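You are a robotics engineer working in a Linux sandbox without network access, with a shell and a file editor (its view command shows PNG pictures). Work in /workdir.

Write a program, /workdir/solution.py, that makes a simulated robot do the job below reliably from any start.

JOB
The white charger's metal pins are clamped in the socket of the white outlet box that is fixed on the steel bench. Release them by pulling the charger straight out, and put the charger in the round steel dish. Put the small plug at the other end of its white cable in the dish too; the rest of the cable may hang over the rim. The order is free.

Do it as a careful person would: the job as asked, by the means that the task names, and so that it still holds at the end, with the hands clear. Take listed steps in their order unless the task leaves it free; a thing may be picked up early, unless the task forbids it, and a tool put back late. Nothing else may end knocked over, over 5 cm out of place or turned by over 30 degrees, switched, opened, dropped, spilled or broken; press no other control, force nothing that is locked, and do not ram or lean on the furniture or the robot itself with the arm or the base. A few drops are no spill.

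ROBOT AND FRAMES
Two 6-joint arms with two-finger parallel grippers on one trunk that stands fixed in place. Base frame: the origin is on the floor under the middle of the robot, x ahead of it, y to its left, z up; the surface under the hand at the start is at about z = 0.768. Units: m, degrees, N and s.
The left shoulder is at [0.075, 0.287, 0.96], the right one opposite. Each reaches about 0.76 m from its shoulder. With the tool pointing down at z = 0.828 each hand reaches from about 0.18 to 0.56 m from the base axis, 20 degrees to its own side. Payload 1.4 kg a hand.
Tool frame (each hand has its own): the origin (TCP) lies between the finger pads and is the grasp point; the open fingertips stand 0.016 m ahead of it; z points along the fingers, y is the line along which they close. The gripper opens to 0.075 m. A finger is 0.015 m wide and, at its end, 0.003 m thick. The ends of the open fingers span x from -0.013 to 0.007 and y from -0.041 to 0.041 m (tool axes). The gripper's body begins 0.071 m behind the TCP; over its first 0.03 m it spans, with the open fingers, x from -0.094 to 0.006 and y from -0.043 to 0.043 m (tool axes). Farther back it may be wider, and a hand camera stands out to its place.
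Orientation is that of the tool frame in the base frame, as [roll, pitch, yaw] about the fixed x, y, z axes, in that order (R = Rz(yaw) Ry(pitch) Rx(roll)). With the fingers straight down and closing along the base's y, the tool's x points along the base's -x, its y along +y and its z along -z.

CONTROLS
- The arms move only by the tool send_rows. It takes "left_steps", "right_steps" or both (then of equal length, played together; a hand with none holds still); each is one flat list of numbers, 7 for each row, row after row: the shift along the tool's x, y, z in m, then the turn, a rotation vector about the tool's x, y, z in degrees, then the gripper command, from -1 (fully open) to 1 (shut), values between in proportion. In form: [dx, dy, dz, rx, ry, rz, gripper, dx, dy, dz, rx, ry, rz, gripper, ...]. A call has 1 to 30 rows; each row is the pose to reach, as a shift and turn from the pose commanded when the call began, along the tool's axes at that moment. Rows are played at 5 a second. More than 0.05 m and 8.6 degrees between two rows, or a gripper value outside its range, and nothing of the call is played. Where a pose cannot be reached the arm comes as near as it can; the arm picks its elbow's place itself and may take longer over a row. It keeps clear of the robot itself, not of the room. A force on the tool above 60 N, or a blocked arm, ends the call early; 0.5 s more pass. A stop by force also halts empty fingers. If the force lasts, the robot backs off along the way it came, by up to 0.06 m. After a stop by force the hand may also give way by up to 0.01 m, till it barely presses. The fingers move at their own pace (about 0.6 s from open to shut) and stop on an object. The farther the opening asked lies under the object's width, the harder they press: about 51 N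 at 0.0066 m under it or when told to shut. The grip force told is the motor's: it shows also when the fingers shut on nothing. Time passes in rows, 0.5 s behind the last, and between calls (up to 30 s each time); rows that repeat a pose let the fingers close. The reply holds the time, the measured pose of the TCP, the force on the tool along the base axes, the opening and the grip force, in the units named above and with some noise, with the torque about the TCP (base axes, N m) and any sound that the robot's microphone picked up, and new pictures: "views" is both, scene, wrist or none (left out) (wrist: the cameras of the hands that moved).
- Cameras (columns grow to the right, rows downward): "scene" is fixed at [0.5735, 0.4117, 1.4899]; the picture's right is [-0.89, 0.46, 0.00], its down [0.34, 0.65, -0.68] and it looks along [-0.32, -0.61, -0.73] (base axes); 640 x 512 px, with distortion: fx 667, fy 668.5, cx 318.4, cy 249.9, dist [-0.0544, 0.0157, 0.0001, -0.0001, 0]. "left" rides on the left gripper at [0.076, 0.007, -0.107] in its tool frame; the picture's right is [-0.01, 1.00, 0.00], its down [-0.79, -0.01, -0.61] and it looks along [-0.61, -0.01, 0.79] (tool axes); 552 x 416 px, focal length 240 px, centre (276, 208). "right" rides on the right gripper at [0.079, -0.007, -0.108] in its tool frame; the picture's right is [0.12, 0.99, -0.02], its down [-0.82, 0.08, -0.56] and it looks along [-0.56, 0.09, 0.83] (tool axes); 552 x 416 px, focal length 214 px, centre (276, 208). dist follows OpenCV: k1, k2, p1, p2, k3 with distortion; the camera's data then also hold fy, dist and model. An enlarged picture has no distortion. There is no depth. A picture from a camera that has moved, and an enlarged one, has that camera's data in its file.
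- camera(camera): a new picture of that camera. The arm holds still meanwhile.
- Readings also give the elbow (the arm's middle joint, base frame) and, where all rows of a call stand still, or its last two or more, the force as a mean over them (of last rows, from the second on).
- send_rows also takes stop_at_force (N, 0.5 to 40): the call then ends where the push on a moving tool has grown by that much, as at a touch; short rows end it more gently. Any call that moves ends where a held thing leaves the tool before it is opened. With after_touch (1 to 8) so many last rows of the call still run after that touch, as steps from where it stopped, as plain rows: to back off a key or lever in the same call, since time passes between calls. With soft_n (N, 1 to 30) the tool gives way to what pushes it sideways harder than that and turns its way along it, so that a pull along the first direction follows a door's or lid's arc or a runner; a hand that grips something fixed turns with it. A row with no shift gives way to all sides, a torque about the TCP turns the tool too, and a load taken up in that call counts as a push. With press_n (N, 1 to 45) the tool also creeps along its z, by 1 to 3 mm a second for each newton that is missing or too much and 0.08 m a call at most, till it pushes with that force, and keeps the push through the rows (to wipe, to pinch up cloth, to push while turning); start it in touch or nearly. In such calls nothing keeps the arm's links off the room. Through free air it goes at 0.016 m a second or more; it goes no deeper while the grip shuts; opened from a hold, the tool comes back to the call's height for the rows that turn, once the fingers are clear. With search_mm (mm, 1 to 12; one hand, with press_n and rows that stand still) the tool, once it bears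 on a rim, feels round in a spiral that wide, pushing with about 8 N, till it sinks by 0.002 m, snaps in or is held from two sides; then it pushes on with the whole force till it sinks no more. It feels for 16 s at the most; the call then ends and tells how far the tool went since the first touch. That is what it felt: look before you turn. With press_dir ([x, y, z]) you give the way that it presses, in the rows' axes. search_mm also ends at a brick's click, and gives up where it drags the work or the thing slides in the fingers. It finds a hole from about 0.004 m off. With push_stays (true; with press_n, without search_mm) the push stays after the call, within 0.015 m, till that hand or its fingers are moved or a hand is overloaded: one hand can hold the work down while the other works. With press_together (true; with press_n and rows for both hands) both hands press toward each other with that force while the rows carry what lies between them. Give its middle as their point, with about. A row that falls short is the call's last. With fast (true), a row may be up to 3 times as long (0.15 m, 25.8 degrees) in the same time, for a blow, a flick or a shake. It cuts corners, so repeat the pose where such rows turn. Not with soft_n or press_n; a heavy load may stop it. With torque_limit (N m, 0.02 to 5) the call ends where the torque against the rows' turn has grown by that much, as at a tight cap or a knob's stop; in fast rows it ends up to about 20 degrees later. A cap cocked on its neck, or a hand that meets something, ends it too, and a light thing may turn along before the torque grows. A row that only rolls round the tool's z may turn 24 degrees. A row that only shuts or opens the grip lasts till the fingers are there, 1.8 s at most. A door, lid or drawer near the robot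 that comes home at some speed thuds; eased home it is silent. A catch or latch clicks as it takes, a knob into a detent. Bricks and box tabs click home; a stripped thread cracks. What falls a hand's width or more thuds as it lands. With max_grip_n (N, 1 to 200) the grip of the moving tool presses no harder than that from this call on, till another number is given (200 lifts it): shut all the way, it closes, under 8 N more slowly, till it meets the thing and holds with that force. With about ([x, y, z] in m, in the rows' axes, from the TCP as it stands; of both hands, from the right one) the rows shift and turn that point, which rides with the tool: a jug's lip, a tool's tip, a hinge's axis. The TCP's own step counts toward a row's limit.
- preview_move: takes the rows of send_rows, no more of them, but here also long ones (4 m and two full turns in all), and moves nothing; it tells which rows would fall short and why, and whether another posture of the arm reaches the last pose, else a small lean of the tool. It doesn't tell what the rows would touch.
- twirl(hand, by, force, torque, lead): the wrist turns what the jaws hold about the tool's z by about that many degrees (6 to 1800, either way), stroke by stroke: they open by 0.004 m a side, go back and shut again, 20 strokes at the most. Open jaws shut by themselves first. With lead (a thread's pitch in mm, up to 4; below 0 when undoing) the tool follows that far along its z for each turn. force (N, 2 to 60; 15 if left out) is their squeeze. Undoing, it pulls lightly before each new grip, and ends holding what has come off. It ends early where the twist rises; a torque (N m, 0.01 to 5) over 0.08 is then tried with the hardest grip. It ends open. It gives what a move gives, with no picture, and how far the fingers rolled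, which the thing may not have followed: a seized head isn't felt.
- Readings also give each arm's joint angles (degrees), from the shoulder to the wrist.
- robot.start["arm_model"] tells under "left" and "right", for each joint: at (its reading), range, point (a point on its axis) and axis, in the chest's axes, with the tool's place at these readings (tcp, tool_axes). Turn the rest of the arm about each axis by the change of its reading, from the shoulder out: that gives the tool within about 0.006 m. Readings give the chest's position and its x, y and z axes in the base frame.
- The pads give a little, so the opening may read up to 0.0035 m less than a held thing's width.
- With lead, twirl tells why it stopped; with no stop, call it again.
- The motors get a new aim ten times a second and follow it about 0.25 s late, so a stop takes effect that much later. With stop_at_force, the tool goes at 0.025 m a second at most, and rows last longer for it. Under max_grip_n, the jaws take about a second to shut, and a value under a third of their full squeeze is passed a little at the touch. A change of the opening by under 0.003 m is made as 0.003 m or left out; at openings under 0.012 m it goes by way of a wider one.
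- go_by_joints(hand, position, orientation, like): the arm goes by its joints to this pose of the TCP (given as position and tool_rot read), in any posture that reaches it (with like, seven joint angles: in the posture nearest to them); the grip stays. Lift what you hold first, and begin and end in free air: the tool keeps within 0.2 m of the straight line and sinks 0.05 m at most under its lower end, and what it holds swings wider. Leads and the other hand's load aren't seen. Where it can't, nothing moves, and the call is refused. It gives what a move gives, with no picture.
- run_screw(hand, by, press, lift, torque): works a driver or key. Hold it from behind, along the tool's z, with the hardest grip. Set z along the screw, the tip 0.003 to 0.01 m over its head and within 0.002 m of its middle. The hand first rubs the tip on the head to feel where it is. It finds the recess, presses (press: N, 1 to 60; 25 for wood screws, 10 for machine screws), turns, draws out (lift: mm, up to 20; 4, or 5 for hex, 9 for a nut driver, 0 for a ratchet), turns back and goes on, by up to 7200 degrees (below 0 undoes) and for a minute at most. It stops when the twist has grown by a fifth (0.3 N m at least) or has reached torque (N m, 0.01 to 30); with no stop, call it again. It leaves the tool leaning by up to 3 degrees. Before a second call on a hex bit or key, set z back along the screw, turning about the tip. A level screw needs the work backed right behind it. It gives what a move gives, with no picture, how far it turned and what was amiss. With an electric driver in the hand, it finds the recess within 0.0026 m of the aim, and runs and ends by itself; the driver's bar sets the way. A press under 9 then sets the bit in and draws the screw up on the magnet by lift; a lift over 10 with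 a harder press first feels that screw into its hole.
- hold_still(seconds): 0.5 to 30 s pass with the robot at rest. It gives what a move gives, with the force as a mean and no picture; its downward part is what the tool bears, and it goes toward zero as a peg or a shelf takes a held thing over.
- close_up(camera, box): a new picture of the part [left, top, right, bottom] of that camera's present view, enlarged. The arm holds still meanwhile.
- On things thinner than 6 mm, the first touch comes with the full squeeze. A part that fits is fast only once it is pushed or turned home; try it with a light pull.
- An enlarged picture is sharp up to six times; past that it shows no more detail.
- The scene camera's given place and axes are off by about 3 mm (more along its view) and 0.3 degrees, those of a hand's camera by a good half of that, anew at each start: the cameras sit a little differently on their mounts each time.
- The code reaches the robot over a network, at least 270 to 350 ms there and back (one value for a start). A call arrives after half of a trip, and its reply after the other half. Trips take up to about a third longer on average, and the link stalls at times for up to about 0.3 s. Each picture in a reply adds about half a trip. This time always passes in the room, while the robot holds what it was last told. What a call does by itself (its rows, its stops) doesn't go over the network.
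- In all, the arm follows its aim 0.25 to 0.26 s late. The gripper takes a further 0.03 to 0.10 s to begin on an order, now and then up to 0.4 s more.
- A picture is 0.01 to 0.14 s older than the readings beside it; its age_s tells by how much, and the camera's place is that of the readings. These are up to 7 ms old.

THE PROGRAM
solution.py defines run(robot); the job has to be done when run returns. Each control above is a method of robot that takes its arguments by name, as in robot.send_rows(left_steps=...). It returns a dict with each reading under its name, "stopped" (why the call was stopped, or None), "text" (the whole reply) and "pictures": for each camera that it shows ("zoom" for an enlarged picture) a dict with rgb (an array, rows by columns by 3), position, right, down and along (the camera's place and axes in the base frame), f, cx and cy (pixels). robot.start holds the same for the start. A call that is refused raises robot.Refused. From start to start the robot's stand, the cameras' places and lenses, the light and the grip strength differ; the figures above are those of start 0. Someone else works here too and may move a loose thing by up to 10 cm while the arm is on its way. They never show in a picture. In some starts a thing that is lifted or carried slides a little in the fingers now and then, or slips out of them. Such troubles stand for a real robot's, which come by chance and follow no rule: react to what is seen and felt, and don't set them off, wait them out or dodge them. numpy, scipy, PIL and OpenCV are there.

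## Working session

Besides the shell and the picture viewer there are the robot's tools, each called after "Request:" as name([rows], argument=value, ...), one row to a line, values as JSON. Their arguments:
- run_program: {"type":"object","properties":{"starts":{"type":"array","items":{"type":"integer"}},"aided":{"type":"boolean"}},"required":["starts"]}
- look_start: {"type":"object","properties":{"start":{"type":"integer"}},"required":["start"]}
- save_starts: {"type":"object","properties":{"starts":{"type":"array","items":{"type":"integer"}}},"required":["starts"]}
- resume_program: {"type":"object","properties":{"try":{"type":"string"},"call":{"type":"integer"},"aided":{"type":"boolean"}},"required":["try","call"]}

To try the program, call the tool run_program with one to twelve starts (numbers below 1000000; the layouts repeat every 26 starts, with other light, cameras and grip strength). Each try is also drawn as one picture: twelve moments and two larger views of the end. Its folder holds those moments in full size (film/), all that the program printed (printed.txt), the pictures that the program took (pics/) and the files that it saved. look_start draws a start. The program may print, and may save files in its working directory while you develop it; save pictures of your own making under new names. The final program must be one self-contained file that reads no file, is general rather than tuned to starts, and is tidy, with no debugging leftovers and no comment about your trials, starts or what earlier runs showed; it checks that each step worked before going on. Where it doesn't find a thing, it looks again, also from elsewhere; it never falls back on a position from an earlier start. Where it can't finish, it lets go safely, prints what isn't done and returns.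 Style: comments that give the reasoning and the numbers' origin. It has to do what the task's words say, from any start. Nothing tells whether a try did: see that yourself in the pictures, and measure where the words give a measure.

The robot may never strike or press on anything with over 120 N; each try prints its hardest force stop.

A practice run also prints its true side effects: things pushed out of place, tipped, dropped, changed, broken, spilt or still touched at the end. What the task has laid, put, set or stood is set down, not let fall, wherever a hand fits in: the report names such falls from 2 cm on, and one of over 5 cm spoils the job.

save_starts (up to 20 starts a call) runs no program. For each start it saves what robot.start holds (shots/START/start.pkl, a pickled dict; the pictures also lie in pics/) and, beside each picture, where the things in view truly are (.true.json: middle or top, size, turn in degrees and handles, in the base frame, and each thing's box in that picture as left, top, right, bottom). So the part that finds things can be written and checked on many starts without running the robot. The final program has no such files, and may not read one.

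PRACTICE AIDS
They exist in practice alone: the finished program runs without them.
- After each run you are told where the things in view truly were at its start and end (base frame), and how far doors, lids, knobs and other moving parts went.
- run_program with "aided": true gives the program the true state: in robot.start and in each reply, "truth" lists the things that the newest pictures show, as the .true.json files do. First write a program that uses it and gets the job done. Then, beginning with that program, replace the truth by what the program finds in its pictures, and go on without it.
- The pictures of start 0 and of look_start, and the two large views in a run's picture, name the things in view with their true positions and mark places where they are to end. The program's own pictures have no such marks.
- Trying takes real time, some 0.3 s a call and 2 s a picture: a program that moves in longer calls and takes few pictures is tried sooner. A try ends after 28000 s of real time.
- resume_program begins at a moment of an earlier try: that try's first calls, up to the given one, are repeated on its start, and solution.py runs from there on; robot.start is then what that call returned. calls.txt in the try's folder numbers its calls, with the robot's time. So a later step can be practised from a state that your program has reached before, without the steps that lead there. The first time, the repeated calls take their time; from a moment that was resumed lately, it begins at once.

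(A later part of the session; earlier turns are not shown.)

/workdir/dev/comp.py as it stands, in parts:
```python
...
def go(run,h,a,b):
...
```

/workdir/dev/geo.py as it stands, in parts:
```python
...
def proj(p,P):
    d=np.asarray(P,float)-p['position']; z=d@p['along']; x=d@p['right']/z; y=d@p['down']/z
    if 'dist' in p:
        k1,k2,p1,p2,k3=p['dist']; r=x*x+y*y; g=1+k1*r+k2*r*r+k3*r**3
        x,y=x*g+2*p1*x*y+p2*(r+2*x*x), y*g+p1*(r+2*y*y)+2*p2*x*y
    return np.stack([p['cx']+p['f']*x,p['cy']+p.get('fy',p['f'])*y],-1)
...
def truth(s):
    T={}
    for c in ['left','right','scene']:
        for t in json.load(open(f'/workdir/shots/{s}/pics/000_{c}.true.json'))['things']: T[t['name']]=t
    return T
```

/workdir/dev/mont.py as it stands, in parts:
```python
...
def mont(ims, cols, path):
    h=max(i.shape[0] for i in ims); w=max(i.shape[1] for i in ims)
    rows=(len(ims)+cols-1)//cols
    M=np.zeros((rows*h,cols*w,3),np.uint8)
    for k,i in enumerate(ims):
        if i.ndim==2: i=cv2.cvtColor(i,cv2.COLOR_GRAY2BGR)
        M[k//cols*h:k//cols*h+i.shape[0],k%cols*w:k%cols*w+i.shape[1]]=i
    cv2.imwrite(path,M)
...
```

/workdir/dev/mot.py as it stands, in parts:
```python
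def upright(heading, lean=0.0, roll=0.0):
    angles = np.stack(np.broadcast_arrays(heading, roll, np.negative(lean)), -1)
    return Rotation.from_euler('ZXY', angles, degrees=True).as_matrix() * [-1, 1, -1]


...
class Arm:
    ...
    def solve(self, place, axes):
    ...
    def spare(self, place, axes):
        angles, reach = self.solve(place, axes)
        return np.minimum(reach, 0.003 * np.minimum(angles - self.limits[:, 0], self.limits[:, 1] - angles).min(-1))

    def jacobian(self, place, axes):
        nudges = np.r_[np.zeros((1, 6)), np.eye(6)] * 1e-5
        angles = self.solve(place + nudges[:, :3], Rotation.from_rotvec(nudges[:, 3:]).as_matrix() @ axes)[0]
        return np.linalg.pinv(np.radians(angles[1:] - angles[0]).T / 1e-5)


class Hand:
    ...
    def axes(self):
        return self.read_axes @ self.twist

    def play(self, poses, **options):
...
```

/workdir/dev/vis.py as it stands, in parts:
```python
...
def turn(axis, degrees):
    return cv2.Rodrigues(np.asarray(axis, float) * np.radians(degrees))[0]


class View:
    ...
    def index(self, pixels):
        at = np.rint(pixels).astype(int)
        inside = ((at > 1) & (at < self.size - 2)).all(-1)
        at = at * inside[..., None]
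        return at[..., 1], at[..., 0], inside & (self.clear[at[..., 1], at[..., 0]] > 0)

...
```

```bash
cd /workdir; cat dev/mot.py; cat dev/exp.py; cat dev/hook.py
```

```text
def upright(heading, lean=0.0, roll=0.0):
    angles = np.stack(np.broadcast_arrays(heading, roll, np.negative(lean)), -1)
    return Rotation.from_euler('ZXY', angles, degrees=True).as_matrix() * [-1, 1, -1]


def wrap(degrees):
    return (degrees + 180) % 360 - 180


def bearing(v):
    return np.degrees(np.arctan2(v[..., 1], v[..., 0]))


class Arm:
    def __init__(self, start, name):
        model = start['arm_model'][name]
        real = np.any(model['axis'], axis=1)
        chest, origin = np.array(start['chest axes']), np.array(start['chest position'])
        points, axes = np.array(model['point'])[real] @ chest + origin, unit(np.array(model['axis'])[real] @ chest)
        tcp, tool = np.array(model['tcp']) @ chest + origin, (np.array(model['tool_axes']) @ chest).T
        self.base, shoulder, elbow, wrist = points[:4]
        cross = points[5] + axes[5] * ((points[4] - points[5]) @ axes[5])
        self.cross = (cross - tcp) @ tool
        self.shoulder = np.array([np.hypot(*(shoulder - self.base)[:2]), shoulder[2]])
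        self.upper, self.fore, self.short = np.linalg.norm([elbow - shoulder, wrist - elbow, cross - wrist], axis=1)
        side = unit(np.cross(Z, cross - self.base))
        sense = np.sign((axes * [Z, side, side, side, np.cross(cross - wrist, side), -tool[:, 2]]).sum(1))
        travel = np.array(model['range'])[real] - np.array(model['at'])[real, None]
        self.limits = np.sort(self.solve(tcp, tool)[0][:, None] + sense[:, None] * travel)

    def solve(self, place, axes):
        cross = place + axes @ self.cross
        flat = (cross - self.base) * [1, 1, 0]
        out = unit(flat)
        side = np.cross(Z, out)
        finger, wing = axes[..., 2], -axes[..., 0]
        sideways = (finger * side).sum(-1)
        link = unit(finger - sideways[..., None] * side)
        ahead = np.cross(link, side)
        spin = np.arctan2((np.cross(wing, ahead) * finger).sum(-1), (wing * ahead).sum(-1))
        pitch = np.pi - np.arctan2((link * out).sum(-1), -link[..., 2])
        r = np.linalg.norm(flat, axis=-1) - self.short * np.sin(pitch) - self.shoulder[0]
        z = cross[..., 2] - self.short * np.cos(pitch) - self.shoulder[1]
        span = np.hypot(r, z)
        bend = np.arccos(np.clip((span ** 2 - self.upper ** 2 - self.fore ** 2) / (2 * self.upper * self.fore), -1, 1))
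        lift = np.arctan2(r, z) - np.arctan2(self.fore * np.sin(bend), self.upper + self.fore * np.cos(bend))
        angles = [np.radians(bearing(flat)), lift, bend, pitch - lift - bend, np.arcsin(sideways), spin]
        return np.degrees(np.stack(angles, -1)), self.upper + self.fore - span

    def spare(self, place, axes):
        angles, reach = self.solve(place, axes)
        return np.minimum(reach, 0.003 * np.minimum(angles - self.limits[:, 0], self.limits[:, 1] - angles).min(-1))

    def jacobian(self, place, axes):
        nudges = np.r_[np.zeros((1, 6)), np.eye(6)] * 1e-5
        angles = self.solve(place + nudges[:, :3], Rotation.from_rotvec(nudges[:, 3:]).as_matrix() @ axes)[0]
        return np.linalg.pinv(np.radians(angles[1:] - angles[0]).T / 1e-5)


class Hand:
    def __init__(self, robot, name):
        self.robot, self.name, self.arm = robot, name, Arm(robot.start, name)
        self.offset, self.twist = np.zeros(3), np.eye(3)
        self.note(robot.start)
        self.aim = self.read_place, self.read_axes
        self.opening = self.width

    def note(self, reply):
        self.reply = reply
        self.read_place = np.array(reply[self.name + '_position'])
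        self.read_axes = Rotation.from_euler('xyz', reply[self.name + '_tool_rot'], degrees=True).as_matrix()
        self.width = reply[self.name + '_grip_width']
        self.force = np.array(reply[self.name + '_contact_force'])

    @property
    def place(self):
        return self.read_place + self.offset

    @property
    def axes(self):
        return self.read_axes @ self.twist

    def play(self, poses, **options):
        for first in range(0, len(poses), 30):
            part = poses[first:first + 30]
            origin, frame = self.aim
            rows = [[*((place - origin) @ frame), *Rotation.from_matrix(frame.T @ axes).as_rotvec(degrees=True),
                     np.clip(1 - 2 * self.opening / 0.075, -1, 1)] for place, axes in part]
            self.note(self.robot.send_rows(**{self.name + '_steps': np.ravel(rows).tolist()}, **options))
            self.aim = part[-1]
            if self.reply['stopped']:
                self.aim = self.read_place, self.read_axes
                return False
        return True

    def way(self, place, axes, pace):
        ends = []
        for p, a in (self.aim, (place, axes)):
            swing = bearing(p - self.arm.base)
            ends.append([swing, np.hypot(*(p - self.arm.base)[:2]), p[2], *Rotation.from_matrix(upright(swing).T @ a).as_rotvec(degrees=True)])
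        ends = np.array(ends)
        swing, out, up, *spin = ends[1] - ends[0]
        length = np.linalg.norm([np.radians(swing) * ends[:, 1].max(), out, up])
        count = int(max(length / pace, (abs(swing) + np.linalg.norm(spin)) / 8)) + 1
        return [(self.arm.base * [1, 1, 0] + turn(Z, s[0]) @ [s[1], 0, s[2]], upright(s[0]) @ Rotation.from_rotvec(s[3:], degrees=True).as_matrix())
                for s in np.linspace(*ends, count + 1)[1:]]

    def go(self, place, axes, pace=0.03, within=None):
        place, axes = place - self.offset, axes @ self.twist.T
        if not self.play(self.way(place, axes, pace) + [(place, axes)] * 3):
            return False
        for _ in range(5 if within else 0):
            miss, askew = place - self.read_place, axes @ self.read_axes.T
            if np.linalg.norm(miss) < within:
                break
            if not self.play([(self.aim[0] + miss, askew @ self.aim[1])] * 2):
                return False
        return True

    def grip(self, opening):
        self.opening = opening
        return self.play([self.aim] * 3)

def run(robot):
    T=robot.T; sc=View(robot.start['pictures']['scene'])
    def zoom(P,half):
        u=sc.project(P); half=half*sc.scale(P); u=np.clip(u,[half*1.25,half],[639-half*1.25,511-half])
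        return robot.close_up(camera='scene',box=[int(u[0]-half*1.25),int(u[1]-half),int(u[0]+half*1.25),int(u[1]+half)])
    def show(): print('   TRUE',[(n[-7:],T[n]['centre'],T[n]['yaw'],T[n]['tilt']) for n in('white charger',)])
    c=np.array(T['white charger']['centre']); yaw=(T['white charger']['yaw']-90)%360; B=turn(Z,yaw); a=B[:,0]
    box=Thing(OUTLET,c-B@[0.0205,0,0.052],B)
    if yaw>100: h='left'; hd=yaw-180; tilt=40; off=0.031
    else: h='left' if c[1]>0.2 else 'right'; hd=yaw; tilt=5 if c[0]<0.5 else 12; off=0.029
    o='left' if h=='right' else 'right'; sg={'left':1,'right':-1}; H=Hand(robot,h); O=Hand(robot,o)
    for x in (O,H): x.go(np.array([0.25,0.43*sg[x.name],1.0]),upright(30*sg[x.name]))
    robot.camera(camera='scene'); zoom(c,0.1); p=np.array(T['charging plug']['centre']); zoom(p,0.15); D=np.array(T['steel parts dish']['centre']); zoom(D,0.11)
    def look(tag):
        print('LOOK',len(robot.log),tag); return View(robot.camera(camera=h)['pictures'][h])
    mid=(c+D)/2; az=bearing(mid-H.arm.base); py=T['charging plug']['yaw']+90
    for P,hh,tl in [(mid+Z*.17,az,0),(mid+Z*.12,az+70,0),(mid+Z*.12,az-70,0),(p+Z*0.13,py,0),(p+Z*0.13,py+180,0),(D+Z*0.13,az,20),(c+Z*0.14,hd,tilt)]:
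        if abs(wrap(hh-bearing(P-H.arm.base)))>105: continue
        R=upright(hh,tl); side=unit(np.cross(Z,P-H.arm.base))
        for i in range(25):
            if H.arm.spare(P,R)>0.02: break
            R=turn(side,-2)@R
        H.go(P,R); look(str(i))
    R=upright(hd,tilt); G=box.to_base([off,0,0.059])
    def locate(sp):
        v=look('loc'); v.eye=H.place+H.axes@H.read_axes.T@(v.eye-H.read_place); v.axes=v.axes@(H.axes@H.read_axes.T).T
        f=fit(v,box,np.array([.007,.007,.007,3,3,3,0])*sp,H.place,tries=30000,keep=30)
        P,A=box.to_base(f.to_own(H.place)),box.axes@f.axes.T@H.axes
        H.offset,H.twist=P-H.read_place,H.read_axes.T@A
        print('loc',round(f.score,2),H.offset*1000,Rotation.from_matrix(H.twist).as_rotvec(degrees=True))
    locate(1)
    H.go(G+a*0.02+Z*0.07,R,within=0.004); locate(0.4)
    H.go(G+a*0.01+Z*0.035,R,within=0.002); locate(0.3)
    H.go(G+a*0.004,R,pace=0.01); H.go(G,R,within=0.0015); look('at')
    H.grip(0); zoom(c,0.1); show()
    def pr(tag): print(len(robot.log)-1,tag,B.T@(H.place-G)*1000,B.T@Rotation.from_matrix(H.axes@R.T).as_rotvec(degrees=True),'F',B.T@H.force,'M',B.T@H.reply[h+'_moment'],H.width)
    np.set_printoptions(precision=2)
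    pr('shut'); K=np.array([80,80,80,10,10,10.])
    for k in range(16):
        dq=H.arm.jacobian(H.read_place,H.read_axes).T@np.r_[a*2,0,0,0]/K; poses=[H.aim]
        for i in range(3):
            dx=H.arm.jacobian(*poses[-1])@dq/3; poses.append((poses[-1][0]+dx[:3],Rotation.from_rotvec(dx[3:]).as_matrix()@poses[-1][1]))
        ok=H.play(poses[1:]+poses[-1:]*2); pr(f'pull {2*k+2} {H.arm.spare(*H.aim):.3f}')
        if not ok or (H.place-G)@a>0.025: break
    zoom(c+a*0.03,0.1); look('out'); show()


import pickle as _pickle, traceback as _tb
np.set_printoptions(precision=4, suppress=True, linewidth=200)
class _Logged:
    def __init__(s, robot):
        s._r = robot; s.start = robot.start; s.Refused = robot.Refused; s.log = [('start', {}, robot.start)]
        s.T = {t['name']: t for t in robot.start.get('truth', [])}
    def __getattr__(s, name):
        def call(**k):
            r = getattr(s._r, name)(**k); s.log.append((name, k, r)); s.T.update({t['name']: t for t in r.get('truth', [])})
            if r.get('stopped'): print('   STOP', len(s.log) - 1, r['stopped'])
            return r
        return call
_run = run
def run(robot):
    global _R
    _R = _Logged(robot)
    try:
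        _run(_R)
    finally:
        _pickle.dump(_R.log, open('log.pkl', 'wb'))
```

```bash
cd /workdir; tail -18 runs/005_start25/printed.txt | cut -c1-220; tail -25 runs/005_start25/calls.txt | cut -c1-160; cat dev/comp.py; cat dev/geo.py; cat dev/mont.py
```

```text
loc 0.44 [-4.8489 10.1509 -5.1537] [ 0.509  -0.0226  3.7434]
LOOK 30 at
   TRUE [('charger', [0.333, 0.036, 0.821], 139.0, 89)]
32 shut [-0.47  2.49  0.75] [ 0.74 -0.37  0.01] F [ 3.04  1.51 -0.1 ] M [-0.03  0.07 -0.01] 0.0372
33 pull 2 0.062 [0.1  2.58 0.75] [ 0.75 -0.57 -0.09] F [ 1.11  0.54 -0.1 ] M [0.01 0.08 0.01] 0.0372
34 pull 4 0.061 [0.55 2.83 0.85] [ 0.77 -0.77 -0.09] F [1.34 0.73 0.  ] M [-0.01  0.01 -0.06] 0.0372
35 pull 6 0.060 [1.34 2.97 0.85] [ 0.87 -0.86 -0.08] F [-1.89  1.16 -0.2 ] M [0.04 0.08 0.  ] 0.0372
36 pull 8 0.059 [1.92 3.06 0.85] [ 0.88 -0.96 -0.18] F [-7.3   0.92 -0.5 ] M [ 0.03  0.04 -0.04] 0.0372
37 pull 10 0.058 [2.5  3.15 1.05] [ 0.89 -1.16 -0.28] F [-7.86  0.19  0.3 ] M [ 0.02  0.06 -0.01] 0.0372
38 pull 12 0.057 [3.07 3.25 1.05] [ 0.89 -1.26 -0.28] F [-10.16   1.53  -0.2 ] M [ 0.05 -0.01  0.02] 0.0372
39 pull 14 0.056 [3.62 3.06 1.25] [ 0.9  -1.36 -0.38] F [-12.     0.77   0.8 ] M [ 0.03  0.14 -0.01] 0.0372
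40 pull 16 0.056 [4.2  3.15 1.25] [ 0.91 -1.56 -0.48] F [-12.29   0.65   0.2 ] M [ 0.04  0.17 -0.01] 0.0372
41 pull 18 0.055 [4.93 3.37 1.35] [ 0.92 -1.66 -0.47] F [-12.91   0.14  -0.2 ] M [-0.05  0.11 -0.04] 0.0372
42 pull 20 0.054 [5.5  3.46 1.35] [ 1.02 -1.76 -0.36] F [-21.17   0.65  -1.3 ] M [-0.03  0.26 -0.05] 0.0372
   STOP 43 stopped in row 5 (right hand): the arm was blocked; the commanded pose is now the measured one
43 pull 22 0.063 [-0.36  3.76  0.65] [ 0.95 -0.45  0.43] F [-2.93  0.54 -0.3 ] M [-0.14  0.07  0.14] 0.0372
LOOK 45 out
   TRUE [('charger', [0.333, 0.036, 0.821], 140.0, 89)]
21 42.3 s send_rows
22 42.6 s camera
23 45.5 s send_rows
24 46.8 s send_rows
25 48.0 s send_rows
26 48.4 s camera
27 52.5 s send_rows
28 54.1 s send_rows
29 55.3 s send_rows
30 55.7 s camera
31 57.5 s send_rows
32 57.9 s close_up
33 59.9 s send_rows
34 61.7 s send_rows
35 63.5 s send_rows
36 65.4 s send_rows
37 67.2 s send_rows
38 69.1 s send_rows
39 70.9 s send_rows
40 72.8 s send_rows
41 74.7 s send_rows
42 76.5 s send_rows
43 78.6 s send_rows
44 78.9 s close_up
45 79.4 s camera
import sys; sys.path.insert(0,'dev')
from geo import *; from kin import *
np.set_printoptions(precision=2,suppress=True,linewidth=220)
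def go(run,h,a,b):
    L=pickle.load(open(f'runs/{run}/log.pkl','rb')); k=Kin(L[0][2],h)
    P=np.array(L[0][2][h+'_position']); R=Rot.from_euler('xyz',L[0][2][h+'_tool_rot'],degrees=True).as_matrix()
    for i,(n,arg,r) in enumerate(L[:b]):
        if h+'_steps' in arg and n=='send_rows':
            row=arg[h+'_steps'][-7:]; P=P+R@row[:3]; R=R@Rot.from_rotvec(row[3:6],degrees=True).as_matrix()
            q=np.array(r[h+'_joint angles'])[k.u]; qc,m=k.ik(P,R,q); p,_,J=k.fk(q); J[3:]/=0.2
            tau=J.T@np.r_[r[h+'_contact_force'],r[h+'_moment']]
            if i>=a: print(i,'dq',q-qc,'tau',tau,'dp',(p-P)*1000,r[h+'_contact_force'],r[h+'_moment'],int(m))
if __name__=='__main__':
    go('004_start25','right',0,18); print(); go('004_start14','left',0,32); print(); go('004_start13','left',0,18)
import numpy as np, pickle, cv2, json
from scipy.spatial.transform import Rotation as Rot
def proj(p,P):
    d=np.asarray(P,float)-p['position']; z=d@p['along']; x=d@p['right']/z; y=d@p['down']/z
    if 'dist' in p:
        k1,k2,p1,p2,k3=p['dist']; r=x*x+y*y; g=1+k1*r+k2*r*r+k3*r**3
        x,y=x*g+2*p1*x*y+p2*(r+2*x*x), y*g+p1*(r+2*y*y)+2*p2*x*y
    return np.stack([p['cx']+p['f']*x,p['cy']+p.get('fy',p['f'])*y],-1)
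def ray(p,u):
    return p['along']+p['right']*(u[0]-p['cx'])/p['f']+p['down']*(u[1]-p['cy'])/p.get('fy',p['f'])
def onplane(p,u,n,P0):
    r=ray(p,u); return p['position']+r*((np.array(P0)-p['position'])@n)/(r@n)
def truth(s):
    T={}
    for c in ['left','right','scene']:
        for t in json.load(open(f'/workdir/shots/{s}/pics/000_{c}.true.json'))['things']: T[t['name']]=t
    return T
import sys, cv2, numpy as np
def mont(ims, cols, path):
    h=max(i.shape[0] for i in ims); w=max(i.shape[1] for i in ims)
    rows=(len(ims)+cols-1)//cols
    M=np.zeros((rows*h,cols*w,3),np.uint8)
    for k,i in enumerate(ims):
        if i.ndim==2: i=cv2.cvtColor(i,cv2.COLOR_GRAY2BGR)
        M[k//cols*h:k//cols*h+i.shape[0],k%cols*w:k%cols*w+i.shape[1]]=i
    cv2.imwrite(path,M)
if __name__=='__main__':
    out=sys.argv[1]; cols=int(sys.argv[2])
    ims=[]
    for f in sys.argv[3:]:
        i=cv2.imread(f); cv2.putText(i,f[-30:],(5,15),0,0.5,(0,0,255),1); ims.append(i)
    mont(ims,cols,out)
```

```bash
cd /workdir; for r in 003_start25 004_start25 004_start14; do echo == $r; grep -n -i -E "pull|STOP|TRUE" runs/$r/printed.txt | cut -c1-200 | head -24; done; tail -12 runs/005_start29/printed.txt | cut -c1-200
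```

```text
== 003_start25
4:dict_keys(['stopped', 'text', '4.64 times; it has an f, cx and cy of its own', 'truth', 'pictures'])
7:dict_keys(['stopped', 'text', '6.35 times; it has an f, cx and cy of its own', 'truth', 'pictures'])
10:dict_keys(['stopped', 'text', '3.61 times; it has an f, cx and cy of its own', 'truth', 'pictures'])
19:dict_keys(['stopped', 'text', '2.83 times; it has an f, cx and cy of its own', 'truth', 'pictures'])
21:{'stopped': None, 'text': 'right hand would fall short: row 1 (row 1: joint 6 at its end (1 is at the shoulder); short by 0.014 m and 47.0 degrees; no clear posture reaches the last pose from here)
== 004_start25
9:   TRUE [('charger', [0.332, 0.036, 0.821], 141.0, 89, [0.807, 0.834]), ('ng plug', [0.482, -0.014, 0.772], -128.0, 90, [0.768, 0.775]), ('ts dish', [0.474, -0.114, 0.788], 140.0, 0, [0.768, 0.807])
10:12 pull right t 23.3 [0.338  0.0369 0.8264] err [-7.4 -8.5 -0.7] [-1.5  1.3  0. ] [-4.0, -6.3, 0.8] 0.0384 51.6 None
11:13 pull right t 24.8 [0.339  0.0372 0.8259] err [-6.7 -8.9 -0.5] [-1.8  1.5  0.2] [-7.7, -11.4, -0.3] 0.0382 50.2 None
12:14 pull right t 26.2 [0.339  0.0378 0.8262] err [-7.7 -8.6  0.3] [-1.8  1.9  0.9] [-7.3, -12.3, 0.1] 0.0381 48.1 None
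13:15 pull right t 27.7 [0.3395 0.0381 0.8266] err [-7.2 -8.9  0.4] [-1.7  1.7  0.8] [-7.5, -12.6, -0.6] 0.0376 46.5 None
14:   TRUE [('charger', [0.333, 0.036, 0.819], 140.0, 93, [0.803, 0.834]), ('ng plug', [0.482, -0.014, 0.772], -128.0, 90, [0.768, 0.775]), ('ts dish', [0.474, -0.114, 0.788], 140.0, 0, [0.768, 0.807]
16:   TRUE [('charger', [0.334, 0.036, 0.822], 138.0, 87, [0.807, 0.837]), ('ng plug', [0.482, -0.014, 0.772], -128.0, 90, [0.768, 0.775]), ('ts dish', [0.474, -0.114, 0.788], 140.0, 0, [0.768, 0.807]
18:19 over right t 33.8 [ 0.4893 -0.0868  0.9296] err [15.3 27.2 61.6] [ 9.8 -7.7 -0.9] [0.2, 0.5, 0.0] 0.0 40.3 stopped in row 9 (right hand): the held thing left the tool; the commanded pose is now 
29:   TRUE [('charger', [0.337, 0.036, 0.82], 134.0, 91, [0.806, 0.833]), ('ng plug', [0.482, -0.014, 0.772], -128.0, 90, [0.768, 0.775]), ('ts dish', [0.477, -0.113, 0.788], 140.0, 0, [0.768, 0.807])
32:   TRUE [('charger', [0.337, 0.036, 0.82], 134.0, 91, [0.806, 0.833]), ('ng plug', [0.482, -0.014, 0.772], -128.0, 90, [0.768, 0.775]), ('ts dish', [0.484, -0.133, 0.788], 140.0, 0, [0.768, 0.807])
45:   TRUE [('charger', [0.337, 0.036, 0.82], 134.0, 91, [0.806, 0.833]), ('ng plug', [0.476, -0.02, 0.772], -132.0, 90, [0.768, 0.775]), ('ts dish', [0.484, -0.133, 0.788], 140.0, 0, [0.768, 0.807])]
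47:   TRUE [('charger', [0.337, 0.036, 0.82], 134.0, 91, [0.806, 0.833]), ('ng plug', [0.48, -0.017, 0.843], -132.0, 90, [0.84, 0.846]), ('ts dish', [0.484, -0.133, 0.788], 140.0, 0, [0.768, 0.807])]
56:   TRUE [('charger', [0.337, 0.036, 0.82], 134.0, 91, [0.806, 0.833]), ('ng plug', [0.499, -0.14, 0.791], -70.0, 97, [0.786, 0.797]), ('ts dish', [0.484, -0.133, 0.788], 140.0, 0, [0.768, 0.807])]
59:   TRUE [('charger', [0.337, 0.036, 0.82], 134.0, 91, [0.806, 0.833]), ('ng plug', [0.503, -0.139, 0.788], -81.0, 73, [0.78, 0.796]), ('ts dish', [0.484, -0.133, 0.788], 140.0, 0, [0.768, 0.807])]
61:   TRUE [('charger', [0.337, 0.036, 0.82], 134.0, 91, [0.806, 0.833]), ('ng plug', [0.503, -0.139, 0.788], -81.0, 73, [0.78, 0.796]), ('ts dish', [0.484, -0.133, 0.788], 140.0, 0, [0.768, 0.807])]
== 004_start14
9:   TRUE [('charger', [0.41, -0.113, 0.828], -140.0, 90, [0.814, 0.841]), ('ng plug', [0.441, 0.075, 0.779], -3.0, 90, [0.775, 0.782]), ('ts dish', [0.581, 0.001, 0.796], -140.0, 0, [0.775, 0.817])]
10:12 pull left t 23.8 [ 0.4015 -0.1098  0.8332] err [ 6.8 -9.2 -0.6] [-1.6 -1.2  0.1] [5.0, -7.4, -0.3] 0.0378 54.1 None
11:13 pull left t 25.3 [ 0.4008 -0.1093  0.8325] err [ 7.  -8.7 -0.7] [-1.8 -1.4  0.1] [8.9, -9.9, 0.2] 0.0378 53.6 None
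12:14 pull left t 26.8 [ 0.3996 -0.1088  0.8328] err [ 6.5 -8.7  0.3] [-1.9 -1.3 -0.2] [13.5, -15.2, -4.3] 0.0374 51.8 None
13:15 pull left t 28.2 [ 0.3748 -0.0784  0.8332] err [-17.1  21.2   0.4] [4.4 3.7 0.3] [1.2, -3.5, -0.6] 0.0374 51.3 None
14:   TRUE [('charger', [0.383, -0.081, 0.826], -138.0, 86, [0.81, 0.842]), ('ng plug', [0.441, 0.075, 0.779], -4.0, 90, [0.775, 0.782]), ('ts dish', [0.581, 0.001, 0.796], -140.0, 0, [0.775, 0.817])]
16:   TRUE [('charger', [0.38, -0.075, 0.878], -138.0, 84, [0.861, 0.895]), ('ng plug', [0.441, 0.075, 0.779], -4.0, 90, [0.775, 0.782]), ('ts dish', [0.581, 0.001, 0.796], -140.0, 0, [0.775, 0.817])]
29:   TRUE [('charger', [0.594, -0.008, 0.806], -118.0, 87, [0.791, 0.821]), ('ng plug', [0.441, 0.075, 0.779], -6.0, 90, [0.775, 0.782]), ('ts dish', [0.581, 0.001, 0.796], -140.0, 0, [0.776, 0.817])
32:   TRUE [('charger', [0.593, -0.006, 0.803], -117.0, 87, [0.788, 0.818]), ('ng plug', [0.441, 0.075, 0.779], -6.0, 90, [0.775, 0.782]), ('ts dish', [0.581, 0.001, 0.796], -140.0, 0, [0.776, 0.817])
45:   TRUE [('charger', [0.593, -0.006, 0.803], -117.0, 87, [0.789, 0.818]), ('ng plug', [0.441, 0.075, 0.779], -6.0, 90, [0.776, 0.782]), ('ts dish', [0.581, 0.001, 0.796], -140.0, 0, [0.776, 0.817])
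47:   TRUE [('charger', [0.592, -0.006, 0.802], -117.0, 90, [0.789, 0.815]), ('ng plug', [0.438, 0.077, 0.848], -6.0, 91, [0.844, 0.851]), ('ts dish', [0.581, 0.001, 0.796], -140.0, 0, [0.776, 0.817])
56:   TRUE [('charger', [0.593, -0.006, 0.802], -115.0, 90, [0.789, 0.815]), ('ng plug', [0.586, -0.043, 0.801], 62.0, 55, [0.788, 0.814]), ('ts dish', [0.581, 0.001, 0.796], -140.0, 0, [0.776, 0.817]
59:   TRUE [('charger', [0.6, 0.002, 0.802], -106.0, 90, [0.789, 0.815]), ('ng plug', [0.583, -0.042, 0.804], 62.0, 40, [0.788, 0.819]), ('ts dish', [0.581, 0.001, 0.796], -140.0, 0, [0.775, 0.817])]
61:   TRUE [('charger', [0.6, 0.002, 0.802], -106.0, 90, [0.789, 0.815]), ('ng plug', [0.583, -0.042, 0.804], 62.0, 40, [0.788, 0.819]), ('ts dish', [0.581, 0.001, 0.796], -140.0, 0, [0.775, 0.817])]
34 pull 4 0.058 [ 1.05  0.25 -0.44] [ 0.02 -0.31 -0.09] F [-5.66  0.09 -0.3 ] M [ 0.01 -0.02 -0.01] 0.0372
35 pull 6 0.058 [ 1.47  0.55 -0.24] [ 0.03 -0.41 -0.09] F [-10.58   0.97   0.4 ] M [-0.02 -0.01  0.02] 0.0372
36 pull 8 0.057 [ 2.13 -0.07 -0.24] [ 0.03 -0.61 -0.09] F [-6.26  1.05  0.5 ] M [-0.03 -0.09 -0.07] 0.0372
37 pull 10 0.056 [ 2.95  0.67 -0.04] [-0.06 -0.71 -0.1 ] F [-6.11  0.64 -0.9 ] M [-0.05 -0.02  0.01] 0.0372
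38 pull 12 0.055 [ 3.32  0.19 -0.14] [ 0.04 -0.8  -0.09] F [-14.74   0.62  -0.7 ] M [-0.04 -0.09 -0.04] 0.0372
39 pull 14 0.054 [ 3.89  0.06 -0.04] [ 0.04 -1.   -0.19] F [-10.53  -0.3    0.6 ] M [ 0.   -0.07 -0.06] 0.0372
40 pull 16 0.053 [ 4.3   0.5  -0.14] [-0.05 -1.11 -0.1 ] F [-17.35   0.46  -0.6 ] M [-0.   -0.09 -0.02] 0.0372
41 pull 18 0.052 [5.14 0.82 0.36] [-0.05 -1.31  0.  ] F [-10.99   0.68   0.5 ] M [-0.01  0.13  0.02] 0.0372
   STOP 42 stopped in row 5 (right hand): the arm was blocked; the commanded pose is now the measured one
42 pull 20 0.060 [ 2.81  0.52 -0.34] [ 0.13 -0.6   0.33] F [-3.62  0.23 -1.1 ] M [-0.07 -0.02  0.08] 0.0372
LOOK 44 out
   TRUE [('charger', [0.393, -0.014, 0.813], 134.0, 89)]
```

```bash
cd /workdir; python3 -c "
import sys; sys.path.insert(0,'dev')
from comp import *
go('005_start25','right',31,44)
go('005_start29','right',38,48)
L=pickle.load(open('runs/005_start25/log.pkl','rb'))
print(L[43][2]['text'])
print(L[0][2]['arm_model']['right'])
"
```

```text
31 dq [ 0.23  0.44  0.34  0.06 -0.51  0.05] tau [ 0.65 -0.28 -0.84 -0.67 -0.22  0.07] dp [-4.49 -0.23 -4.49] [0.8, 3.3, -0.1] [-0.07, 0.02, -0.01] 31
33 dq [ 0.23  0.6   0.78  2.68 -0.6   0.19] tau [ 0.25 -0.02 -0.24 -0.2  -0.11  0.01] dp [-13.68 -10.44  -7.05] [0.3, 1.2, -0.1] [-0.05, 0.06, 0.01] 34
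34 dq [ 0.23  0.67  1.4   5.19 -0.59  0.22] tau [ 0.26 -0.16 -0.4  -0.32 -0.11  0.09] dp [-22.85 -21.21 -10.57] [0.3, 1.5, 0.0] [-0.01, 0.0, -0.06] 37
35 dq [ 0.23  0.84  1.83  7.9  -0.69  0.35] tau [ 0.51  0.41  0.71  0.54 -0.23  0.06] dp [-32.28 -31.7  -14.83] [-2.1, -0.7, -0.2] [-0.04, 0.08, 0.0] 40
36 dq [ 0.23  1.02  2.15 10.61 -0.68  0.39] tau [ 0.36  1.18  2.39  1.81 -0.18  0.1 ] dp [-41.01 -41.93 -19.57] [-5.4, -5.0, -0.5] [-0.01, 0.05, -0.04] 42
37 dq [ 0.22  1.2   2.55 13.33 -0.67  0.52] tau [ 0.07  0.93  2.4   1.98 -0.05  0.04] dp [-50.04 -52.4  -25.55] [-5.2, -5.9, 0.3] [-0.03, 0.05, -0.01] 45
38 dq [ 0.22  1.4   2.93 16.06 -0.67  0.65] tau [ 0.69  1.36  3.15  2.46 -0.3   0.08] dp [-58.94 -62.7  -32.38] [-7.7, -6.8, -0.2] [0.04, 0.03, 0.02] 48
39 dq [ 0.22  1.51  3.46 18.75 -0.66  0.68] tau [ 0.32  1.33  3.64  3.08 -0.15  0.08] dp [-67.6  -72.85 -40.05] [-8.3, -8.7, 0.8] [-0.09, 0.11, -0.01] 51
40 dq [ 0.22  1.67  3.8  21.46 -0.66  0.81] tau [ 0.27  1.64  3.89  3.17 -0.14  0.08] dp [-75.77 -82.31 -48.14] [-8.4, -9.0, 0.2] [-0.1, 0.14, -0.01] 54
41 dq [ 0.22  1.84  4.24 24.08 -0.65  0.84] tau [0.02 1.83 4.11 3.25 0.04 0.07] dp [-83.72 -91.62 -57.46] [-8.4, -9.8, -0.2] [-0.12, 0.03, -0.04] 56
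42 dq [ 0.22  2.1   4.58 26.89 -0.74  0.86] tau [ 0.24  3.5   7.05  5.4  -0.06  0.13] dp [ -91.97 -100.85  -67.83] [-14.1, -15.8, -1.3] [-0.22, 0.15, -0.05] 59
43 dq [ 0.32  2.17  5.3  30.82 -0.74  0.09] tau [ 0.38  0.57  1.04  0.78  0.03 -0.12] dp [-103.91 -114.65  -78.74] [-2.3, -1.9, -0.3] [-0.14, -0.06, 0.14] 62
38 dq [ 0.    1.69  2.86 16.4   0.38  0.46] tau [0.02 2.28 4.67 3.5  0.02 0.08] dp [-65.65 -58.02 -36.69] [-11.2, -9.6, -0.7] [0.03, -0.09, -0.04] 50
39 dq [-0.02  1.87  3.31 19.11  0.45  0.57] tau [-0.35  1.14  3.07  2.5   0.11  0.06] dp [-75.53 -67.02 -44.95] [-7.5, -7.4, 0.6] [0.05, -0.05, -0.06] 53
40 dq [-0.04  2.05  3.76 21.82  0.51  0.49] tau [-0.07  2.6   5.46  4.14  0.03  0.06] dp [-85.04 -75.91 -54.05] [-13.0, -11.5, -0.6] [0.06, -0.07, -0.02] 56
41 dq [-0.06  2.13  4.21 24.44  0.58  0.5 ] tau [ 0.16  1.45  3.45  2.83 -0.04  0.03] dp [-93.81 -84.06 -63.22] [-8.5, -7.0, 0.5] [-0.1, 0.09, 0.02] 59
42 dq [-0.08  2.41  4.66 27.85  0.44  0.12] tau [ 0.13  0.96  1.36  0.85  0.04 -0.07] dp [-105.35  -94.24  -74.5 ] [-2.8, -2.3, -1.1] [-0.04, -0.06, 0.08] 62
time: 78.6
left_position: [0.2508, 0.43, 0.9994]
left_tool_rot: [179.8, -0.1, -150.1]
left_contact_force: [0.1, -0.3, -0.4]
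left_mean force: [2.8, 1.22, 0.98]
left_moment: [-0.01, 0.0, 0.02]
left_grip_width: 0.075
left_grip_force: 0.0
left_joint angles: [-33.4, 0.8, 0.0, 99.5, 79.9, 90.2, -3.5]
left_elbow: [0.0799, 0.313, 1.224]
right_position: [0.3402, 0.0345, 0.8328]
right_tool_rot: [178.9, 5.5, -125.9]
right_contact_force: [-2.3, -1.9, -0.3]
right_mean force: [-14.75, -16.23, -0.42]
right_moment: [-0.14, -0.06, 0.14]
right_grip_width: 0.0372
right_grip_force: 51.9
right_joint angles: [49.9, 47.0, 0.0, 71.4, 56.2, 88.5, -4.2]
right_elbow: [0.1971, -0.1372, 1.1399]
right joints allow a turn about the tool's z of: [120.0, -110.0]
chest position: [-0.0001, -0.0001, 0.96]
chest axes: [[1.0, 0.0001, 0.0], [-0.0001, 1.0, 0.0], [0.0, 0.0, 1.0]]
stops so far: 1
stopped in row 5 (right hand): the arm was blocked; the commanded pose is now the measured one
{'at': [42.84, 14.46, 0.0, 84.0, 81.59, 89.58, 42.64], 'range': [[-148.0, 173.0], [-88.0, 118.0], [0.0, 0.0], [2.0, 175.0], [-88.0, 88.0], [2.0, 178.0], [-118.0, 118.0]], 'point': [[0.06, -0.3, -0.0409], [0.0746, -0.2864, 0.0], [0.0746, -0.2864, 0.0], [0.123, -0.2416, 0.2556], [0.3072, -0.0708, 0.2789], [0.3361, -0.044, 0.2049], [0.3069, -0.0707, 0.1696]], 'axis': [[0.0, 0.0, 1.0], [-0.6799, 0.7333, 0.0], [0.0, 0.0, 0.0], [-0.6799, 0.7333, 0.0], [-0.6799, 0.7333, 0.0], [-0.7333, -0.6799, 0.001], [-0.0058, 0.0047, -1.0]], 'slides': [False, False, False, False, False, False, False], 'tcp': [0.2622, -0.0702, 0.0389], 'tool_axes': [[-1.0, -0.0034, 0.0058], [-0.0033, 1.0, 0.0047], [-0.0058, 0.0047, -1.0]]}
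```

```bash
cd /workdir; cat > dev/res.py <<'EOF'

def resumed(robot, run, n, h):
    import pickle
    L=pickle.load(open(f'/workdir/runs/{run}/log.pkl','rb'))
    st=dict(robot.start); st.setdefault('arm_model',L[0][2]['arm_model']); robot.start=st
    H=Hand(robot,h)
    def pose(r): return np.array(r[h+'_position']),Rotation.from_euler('xyz',r[h+'_tool_rot'],degrees=True).as_matrix()
    P,R=pose(L[0][2])
    for name,arg,r in L[:n+1]:
        if name=='send_rows' and h+'_steps' in arg:
            row=arg[h+'_steps'][-7:]; P=P+R@row[:3]; R=R@Rotation.from_rotvec(row[3:6],degrees=True).as_matrix(); H.opening=(1-row[6])*0.0375
            if r['stopped']: P,R=pose(r)
    H.aim=P,R
    T={}
    for _,_,r in L[:n+1]: T.update({t['name']:t for t in r.get('truth',[])})
    return H,T
EOF
cat > dev/exp2.py <<'EOF'

def run(robot):
    print('model' , 'arm_model' in robot.start)
    H,T=resumed(robot,'005_start25',31,'right'); h='right'
    yaw=(T['white charger']['yaw']-90)%360; yaw=50; B=turn(Z,yaw); a=B[:,0]; G=H.place; R=H.axes
    np.set_printoptions(precision=1)
    def pr(tag): print(tag,H.reply['time'],B.T@(H.place-G)*1000,B.T@Rotation.from_matrix(H.axes@R.T).as_rotvec(degrees=True),'F',B.T@H.reply.get(h+'_mean force',H.force),'M',10*B.T@H.reply[h+'_moment'],H.width)
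    K=np.array([80,80,80,10,10,10.])
    def ff(F,n):
        dq=H.arm.jacobian(H.read_place,H.read_axes).T@np.r_[a*F,0,0,0]/K; poses=[H.aim]
        for i in range(n):
            p=poses[-1]
            for j in range(4):
                dx=H.arm.jacobian(*p)@dq/n/4; p=(p[0]+dx[:3],Rotation.from_rotvec(dx[3:]).as_matrix()@p[1])
            poses.append(p)
        return poses[1:]
    p=ff(16,8); H.play(p+p[-1:]*4); pr('ff16')
    for n in (22,26,30):
        H.play([H.aim]*15,press_n=n,press_dir=(a@H.aim[1]).tolist()); pr('press %d'%n)
        print([ (k,v) for k,v in H.reply.items() if not k.startswith(('left','right_','chest','text','pictures'))])
        if (H.place-G)@a>0.02: break
EOF
cat dev/vis.py dev/mot.py dev/res.py dev/exp2.py dev/hook.py > solution.py
```

```text
(no output)
```

Request:
resume_program(try="005_start25", call=31)

```text
start 25: the program ran to its end; ended at 68 s after 4 calls; force stops 0; side effects: charger is still touched; picture: runs/006_start25/film.png
truly, at the start (base frame, m): white charger middle [0.333, 0.036, 0.82], turned 140.0 degrees; steel parts dish middle [0.474, -0.114, 0.788], turned 140.0 degrees; charging plug middle [0.482, -0.014, 0.772], turned -128.0 degrees; white charging lead middle [0.421, 0.148, 0.774]; black pry stick middle [0.652, 0.045, 0.772], turned 169.0 degrees; small dust brush middle [0.63, -0.004, 0.772], turned -14.0 degrees
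truly, at the end (base frame, m): white charger middle [0.333, 0.037, 0.818], turned 140.0 degrees; steel parts dish middle [0.474, -0.114, 0.788], turned 140.0 degrees; charging plug middle [0.482, -0.014, 0.772], turned -128.0 degrees; white charging lead middle [0.421, 0.149, 0.774]; small dust brush middle [0.63, -0.004, 0.772], turned -14.0 degrees; black pry stick middle [0.652, 0.045, 0.772], turned 169.0 degrees
truly, parts that move: spray button slides from 0 (shut) to 5 (open) mm: -0 at the start, -0 to -0 on the way, -0 at the end
model True
ff16 60.8 [4.7 1.2 0.2] [ 0.2 -1.  -0.4] F [-11.    0.5  -0.1] M [0.1 1.3 0. ] 0.0372
press 22 64.6 [ 9.1  1.3 -1.2] [ 0.1  7.4 -0.4] F [-37.9   0.8  -1.7] M [-0.6 -5.1  0.1] 0.0372
[('stopped', None), ('time', 64.6), ("right joints allow a turn about the tool's z of", [120.0, -110.0])]
   STOP 3 stopped in row 4 (right hand): the arm was blocked; the commanded pose is now the measured one
press 26 66.2 [3.6 1.2 1.2] [-0.1 12.   0.3] F [-43.1   1.2  -1.5] M [ 0.3 -3.5  0.9] 0.0372
[('stopped', 'stopped in row 4 (right hand): the arm was blocked; the commanded pose is now the measured one'), ('time', 66.2), ("right joints allow a turn about the tool's z of", [120.0, -110.0]), ('stops so far', 1), ('stopped in row 4 (right hand)', 'the arm was blocked; the commanded pose is now the measured one')]
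press 30 67.6 [2.8 3.  2.9] [-0.3 14.9  0.4] F [-8.8  0.4  0.5] M [-0.4 -5.4  0.1] 0.0372
[('stopped', None), ('time', 67.6), ('right hand out of reach, approached as far as the arm can', 'row 3 (row 3: joint 4 at its end (1 is at the shoulder); short by 0.0 m and 0.0 degrees)'), ("right joints allow a turn about the tool's z of", [120.0, -110.0]), ('stops so far', 1)]
```

```bash
cd /workdir; python3 - <<'EOF'
s=open('dev/exp2.py').read()
i=s.index("    p=ff(16,8)")
s=s[:i]+'''    p=ff(36,18); H.play(p+p[-1:]*2); pr('ff36')
    print([round(float(H.arm.spare(*q)),3) for q in p])
    print(H.reply['text'][-300:])
'''
open('dev/exp2.py','w').write(s)
EOF
cat dev/vis.py dev/mot.py dev/res.py dev/exp2.py dev/hook.py > solution.py
```

```text
(no output)
```

Request:
resume_program(try="005_start25", call=31)

```text
start 25: the program ran to its end; ended at 61 s after 1 calls; force stops 0; side effects: charger is still touched; picture: runs/007_start25/film.png
truly, at the start (base frame, m): white charger middle [0.333, 0.036, 0.82], turned 140.0 degrees; steel parts dish middle [0.474, -0.114, 0.788], turned 140.0 degrees; charging plug middle [0.482, -0.014, 0.772], turned -128.0 degrees; white charging lead middle [0.421, 0.148, 0.774]; black pry stick middle [0.652, 0.045, 0.772], turned 169.0 degrees; small dust brush middle [0.63, -0.004, 0.772], turned -14.0 degrees
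truly, at the end (base frame, m): white charger middle [0.343, 0.049, 0.833], turned 140.0 degrees; steel parts dish middle [0.474, -0.114, 0.788], turned 140.0 degrees; charging plug middle [0.482, -0.014, 0.772], turned -128.0 degrees; white charging lead middle [0.423, 0.152, 0.776]; small dust brush middle [0.63, -0.004, 0.772], turned -14.0 degrees; black pry stick middle [0.652, 0.045, 0.772], turned 169.0 degrees; blue opening pick middle [0.731, -0.06, 0.769], turned 168.0 degrees
model True
   STOP 1 stopped in row 14 (right hand): the arm was blocked; the commanded pose is now the measured one
ff36 61.1 [15.4  1.3 11.6] [ 0.3 -3.8  0.2] F [-1.2  0.4  0.8] M [-0.5  0.4  0.8] 0.0372
[0.062, 0.061, 0.06, 0.059, 0.058, 0.057, 0.056, 0.056, 0.055, 0.054, 0.053, 0.052, 0.051, 0.05, 0.049, 0.048, 0.047, 0.047]
89, 1.143]
right joints allow a turn about the tool's z of: [120.0, -110.0]
chest position: [-0.0, -0.0001, 0.96]
chest axes: [[1.0, 0.0, 0.0], [0.0, 1.0, 0.0], [0.0, 0.0, 1.0]]
heard: pop
stops so far: 1
stopped in row 14 (right hand): the arm was blocked; the commanded pose is now the measured one
```

```bash
cd /workdir; cat > dev/t2.py <<'EOF'
import sys; sys.path.insert(0,'dev')
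exec(open('dev/vis.py').read()); exec(open('dev/mot.py').read())
from geo import truth
import pickle
np.set_printoptions(precision=3,suppress=True,linewidth=200)
K=np.array([80,80,80,10,10,10.])
for s in range(40):
    st=pickle.load(open(f'shots/{s}/start.pkl','rb')); T=truth(s)
    if 'white charger' not in T: print(s,'none'); continue
    c=np.array(T['white charger']['centre']); yaw=(T['white charger']['yaw']-90)%360; B=turn(Z,yaw); a=B[:,0]
    G=c+B@[0.009,0,0.007]
    out=[]
    for h in ('left','right'):
        A=Arm(st,h)
        for lean in (0,5,10,15,20):
            R=upright(yaw,lean); q,re=A.solve(G,R)
            if re>0.015: break
        J=A.jacobian(G,R)[:3]; C=J@np.diag(1/K)@J.T@a
        out.append(f'{h} lean {lean} reach {re:.3f} j6 {q[5]:5.0f} C {C@a*1000:.1f} {C[2]*1000:4.1f}' if re>0 else f'{h} -')
    tall=[(n,np.round(B.T@(np.array(t['centre'])-c),2)[:2].tolist(),round(t['z_range'][1]-c[2]+0.052,3)) for n,t in T.items() if 'z_range' in t and t['z_range'][1]-c[2]+0.052>0.045 and 'charg' not in n] if 0 else ''
    print(s,c[:2],int(yaw),' | '.join(out),tall)
print(T.keys(), T['white charger'])
EOF
OMP_NUM_THREADS=1 python3 dev/t2.py
```

```text
0 [0.353 0.009] 43 left lean 0 reach 0.103 j6    81 C 5.0 -0.5 | right lean 0 reach 0.045 j6    -3 C 7.0  0.4 
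1 [0.369 0.01 ] 46 left lean 0 reach 0.097 j6    82 C 5.1 -0.5 | right lean 0 reach 0.035 j6     1 C 7.0  0.4 
2 [ 0.33  -0.008] 47 left lean 0 reach 0.116 j6    88 C 4.8 -0.7 | right lean 0 reach 0.074 j6    -0 C 7.3  0.4 
3 [ 0.391 -0.016] 43 left lean 0 reach 0.062 j6    80 C 5.5 -0.5 | right lean 0 reach 0.037 j6     2 C 7.0  0.4 
4 [ 0.325 -0.009] 50 left lean 0 reach 0.121 j6    92 C 4.8 -0.8 | right lean 0 reach 0.078 j6     2 C 7.3  0.4 
5 [0.35  0.035] 51 left lean 0 reach 0.130 j6    86 C 4.7 -0.6 | right lean 0 reach 0.030 j6     2 C 7.0  0.4 
6 [0.451 0.439] 38 left lean 0 reach 0.056 j6    16 C 6.9  0.3 | right - 
7 [ 0.32  -0.051] 43 left lean 0 reach 0.089 j6    90 C 5.1 -0.7 | right lean 0 reach 0.109 j6    -1 C 7.5  0.3 
8 [ 0.339 -0.028] 46 left lean 0 reach 0.095 j6    89 C 5.1 -0.7 | right lean 0 reach 0.081 j6     2 C 7.3  0.4 
9 [0.351 0.031] 48 left lean 0 reach 0.124 j6    83 C 4.8 -0.5 | right lean 0 reach 0.032 j6    -1 C 7.0  0.4 
10 [0.476 0.419] 7 left lean 0 reach 0.038 j6    -8 C 7.0  0.3 | right - 
11 [ 0.317 -0.057] 41 left lean 0 reach 0.085 j6    88 C 5.2 -0.7 | right lean 0 reach 0.115 j6    -2 C 7.5  0.3 
12 [ 0.35  -0.023] 45 left lean 0 reach 0.088 j6    86 C 5.1 -0.6 | right lean 0 reach 0.069 j6     1 C 7.2  0.4 
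13 [0.549 0.3  ] 2 left lean 10 reach 0.022 j6     2 C 7.0  1.5 | right - 
14 [ 0.41  -0.114] 130 left lean 0 reach 0.033 j6   180 C 6.9 -2.9 | right lean 0 reach 0.130 j6    94 C 4.7 -0.9 
15 [ 0.468 -0.038] 140 left lean 0 reach 0.049 j6   180 C 7.1 -3.0 | right lean 0 reach 0.054 j6   101 C 5.6 -1.1 
16 [ 0.417 -0.061] 138 left lean 0 reach 0.068 j6  -176 C 7.2 -2.9 | right lean 0 reach 0.102 j6    97 C 5.0 -0.9 
17 [ 0.373 -0.049] 39 left lean 0 reach 0.049 j6    81 C 5.6 -0.5 | right lean 0 reach 0.069 j6     0 C 7.2  0.4 
18 [ 0.412 -0.021] 140 left lean 0 reach 0.098 j6  -177 C 7.4 -2.9 | right lean 0 reach 0.080 j6    95 C 5.2 -0.9 
19 [ 0.313 -0.011] 44 left lean 0 reach 0.123 j6    87 C 4.8 -0.7 | right lean 0 reach 0.087 j6    -4 C 7.4  0.4 
20 [ 0.343 -0.009] 49 left lean 0 reach 0.108 j6    89 C 4.9 -0.7 | right lean 0 reach 0.066 j6     3 C 7.3  0.4 Traceback (most recent call last):
  File "/workdir/dev/t2.py", line 8, in <module>
    st=pickle.load(open(f'shots/{s}/start.pkl','rb')); T=truth(s)
                                                         ~~~~~^^^
  File "/workdir/dev/geo.py", line 16, in truth
    for t in json.load(open(f'/workdir/shots/{s}/pics/000_{c}.true.json'))['things']: T[t['name']]=t
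                       ~~~~^^^^^^^^^^^^^^^^^^^^^^^^^^^^^^^^^^^^^^^^^^^^^^
FileNotFoundError: [Errno 2] No such file or directory: '/workdir/shots/21/pics/000_left.true.json'
```

```bash
cd /workdir; python3 - <<'EOF'
s=open('dev/exp2.py').read()
i=s.index("    p=ff(36,18)")
s=s[:i]+'''    p=[H.aim]+ff(48,48)
    H.play([p[3],p[6],p[6]])
    for peak in range(18,46,3):
        seq=list(range(6+3,peak+1,3))+[int(round(x)) for x in np.linspace(peak,6,int(np.ceil((peak-6)/13))+1)[1:]]
        ok=H.play([p[i] for i in seq],fast=True); pr('tug %d'%peak); print('    ',H.reply.get('heard'),robot.close_up(camera='scene',box=[0,0,639,511]) and robot.T['white charger']['centre'],robot.T['white charger']['tilt'])
        if not ok or (H.place-G)@a>0.025: break
'''
open('dev/exp2.py','w').write(s)
EOF
cat dev/vis.py dev/mot.py dev/res.py dev/exp2.py dev/hook.py > solution.py
```

```text
(no output)
```

Request:
resume_program(try="005_start25", call=31, aided=true)

```text
start 25: the program ran to its end; ended at 70 s after 9 calls; force stops 0; side effects: charger is still touched; picture: runs/008_start25/film.png
truly, at the start (base frame, m): white charger middle [0.333, 0.036, 0.82], turned 140.0 degrees; steel parts dish middle [0.474, -0.114, 0.788], turned 140.0 degrees; charging plug middle [0.482, -0.014, 0.772], turned -128.0 degrees; white charging lead middle [0.421, 0.148, 0.774]; black pry stick middle [0.652, 0.045, 0.772], turned 169.0 degrees; small dust brush middle [0.63, -0.004, 0.772], turned -14.0 degrees
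truly, at the end (base frame, m): white charger middle [0.363, 0.07, 0.833], turned 140.0 degrees; steel parts dish middle [0.474, -0.114, 0.788], turned 140.0 degrees; charging plug middle [0.482, -0.013, 0.772], turned -131.0 degrees; white charging lead middle [0.432, 0.163, 0.777]; small dust brush middle [0.63, -0.004, 0.772], turned -14.0 degrees; black pry stick middle [0.652, 0.045, 0.772], turned 169.0 degrees; blue opening pick middle [0.731, -0.06, 0.769], turned 168.0 degrees
model True
tug 18 60.9 [1.7 0.6 0.2] [ 0.2 -0.8 -0.1] F [0.9 0.8 0.1] M [-0.4  2.4 -0.1] 0.0372
     None [0.333, 0.036, 0.821] 89
tug 21 63.7 [2.1 0.2 0.5] [ 0.4 -1.   0.1] F [4.8 1.8 1. ] M [-1.2  2.  -0.5] 0.0372
     None [0.333, 0.036, 0.821] 89
tug 24 66.6 [2.3 0.2 0.7] [ 0.3 -1.   0.1] F [-1.1  2.2 -1.9] M [-1.3  1.5 -0.4] 0.0372
     None [0.333, 0.036, 0.821] 89
tug 27 69.8 [45.9 -1.2 14.3] [ -0.4 -10.9   0.2] F [ 9.9 -0.   0. ] M [0.3 0.4 0. ] 0.0372
     pop [0.363, 0.07, 0.833] 79
```

```bash
cd /workdir; cat > dev/v1.py <<'EOF'
import sys; sys.path.insert(0,'dev')
from geo import *; from mont import mont
ims=[];im2=[]
for s in (6,13,14,15,25,29):
    L=pickle.load(open(f'runs/005_start{s}/log.pkl','rb'))
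    z=[r['pictures']['zoom'] for n,a,r in L if n=='close_up']
    ims.append(z[1]['rgb'][...,::-1])
    T={}
    for n,a,r in L[:8]: T.update({t['name']:t for t in r.get('truth',[])})
    P=np.array(T['charging plug']['centre'])
    best=None
    for n,a,r in L:
        if n=='camera' and a['camera']!='scene':
            p=r['pictures'][a['camera']]; u=proj(p,P); d=np.linalg.norm(P-p['position'])+np.linalg.norm(u-[276,130])/2000
            if best is None or d<best[0]: best=(d,p)
    im2.append(best[1]['rgb'][...,::-1])
mont(ims,3,'dev/m0.png'); mont(im2,3,'dev/m1.png')
EOF
python3 dev/v1.py
```

```text
(no output)
```

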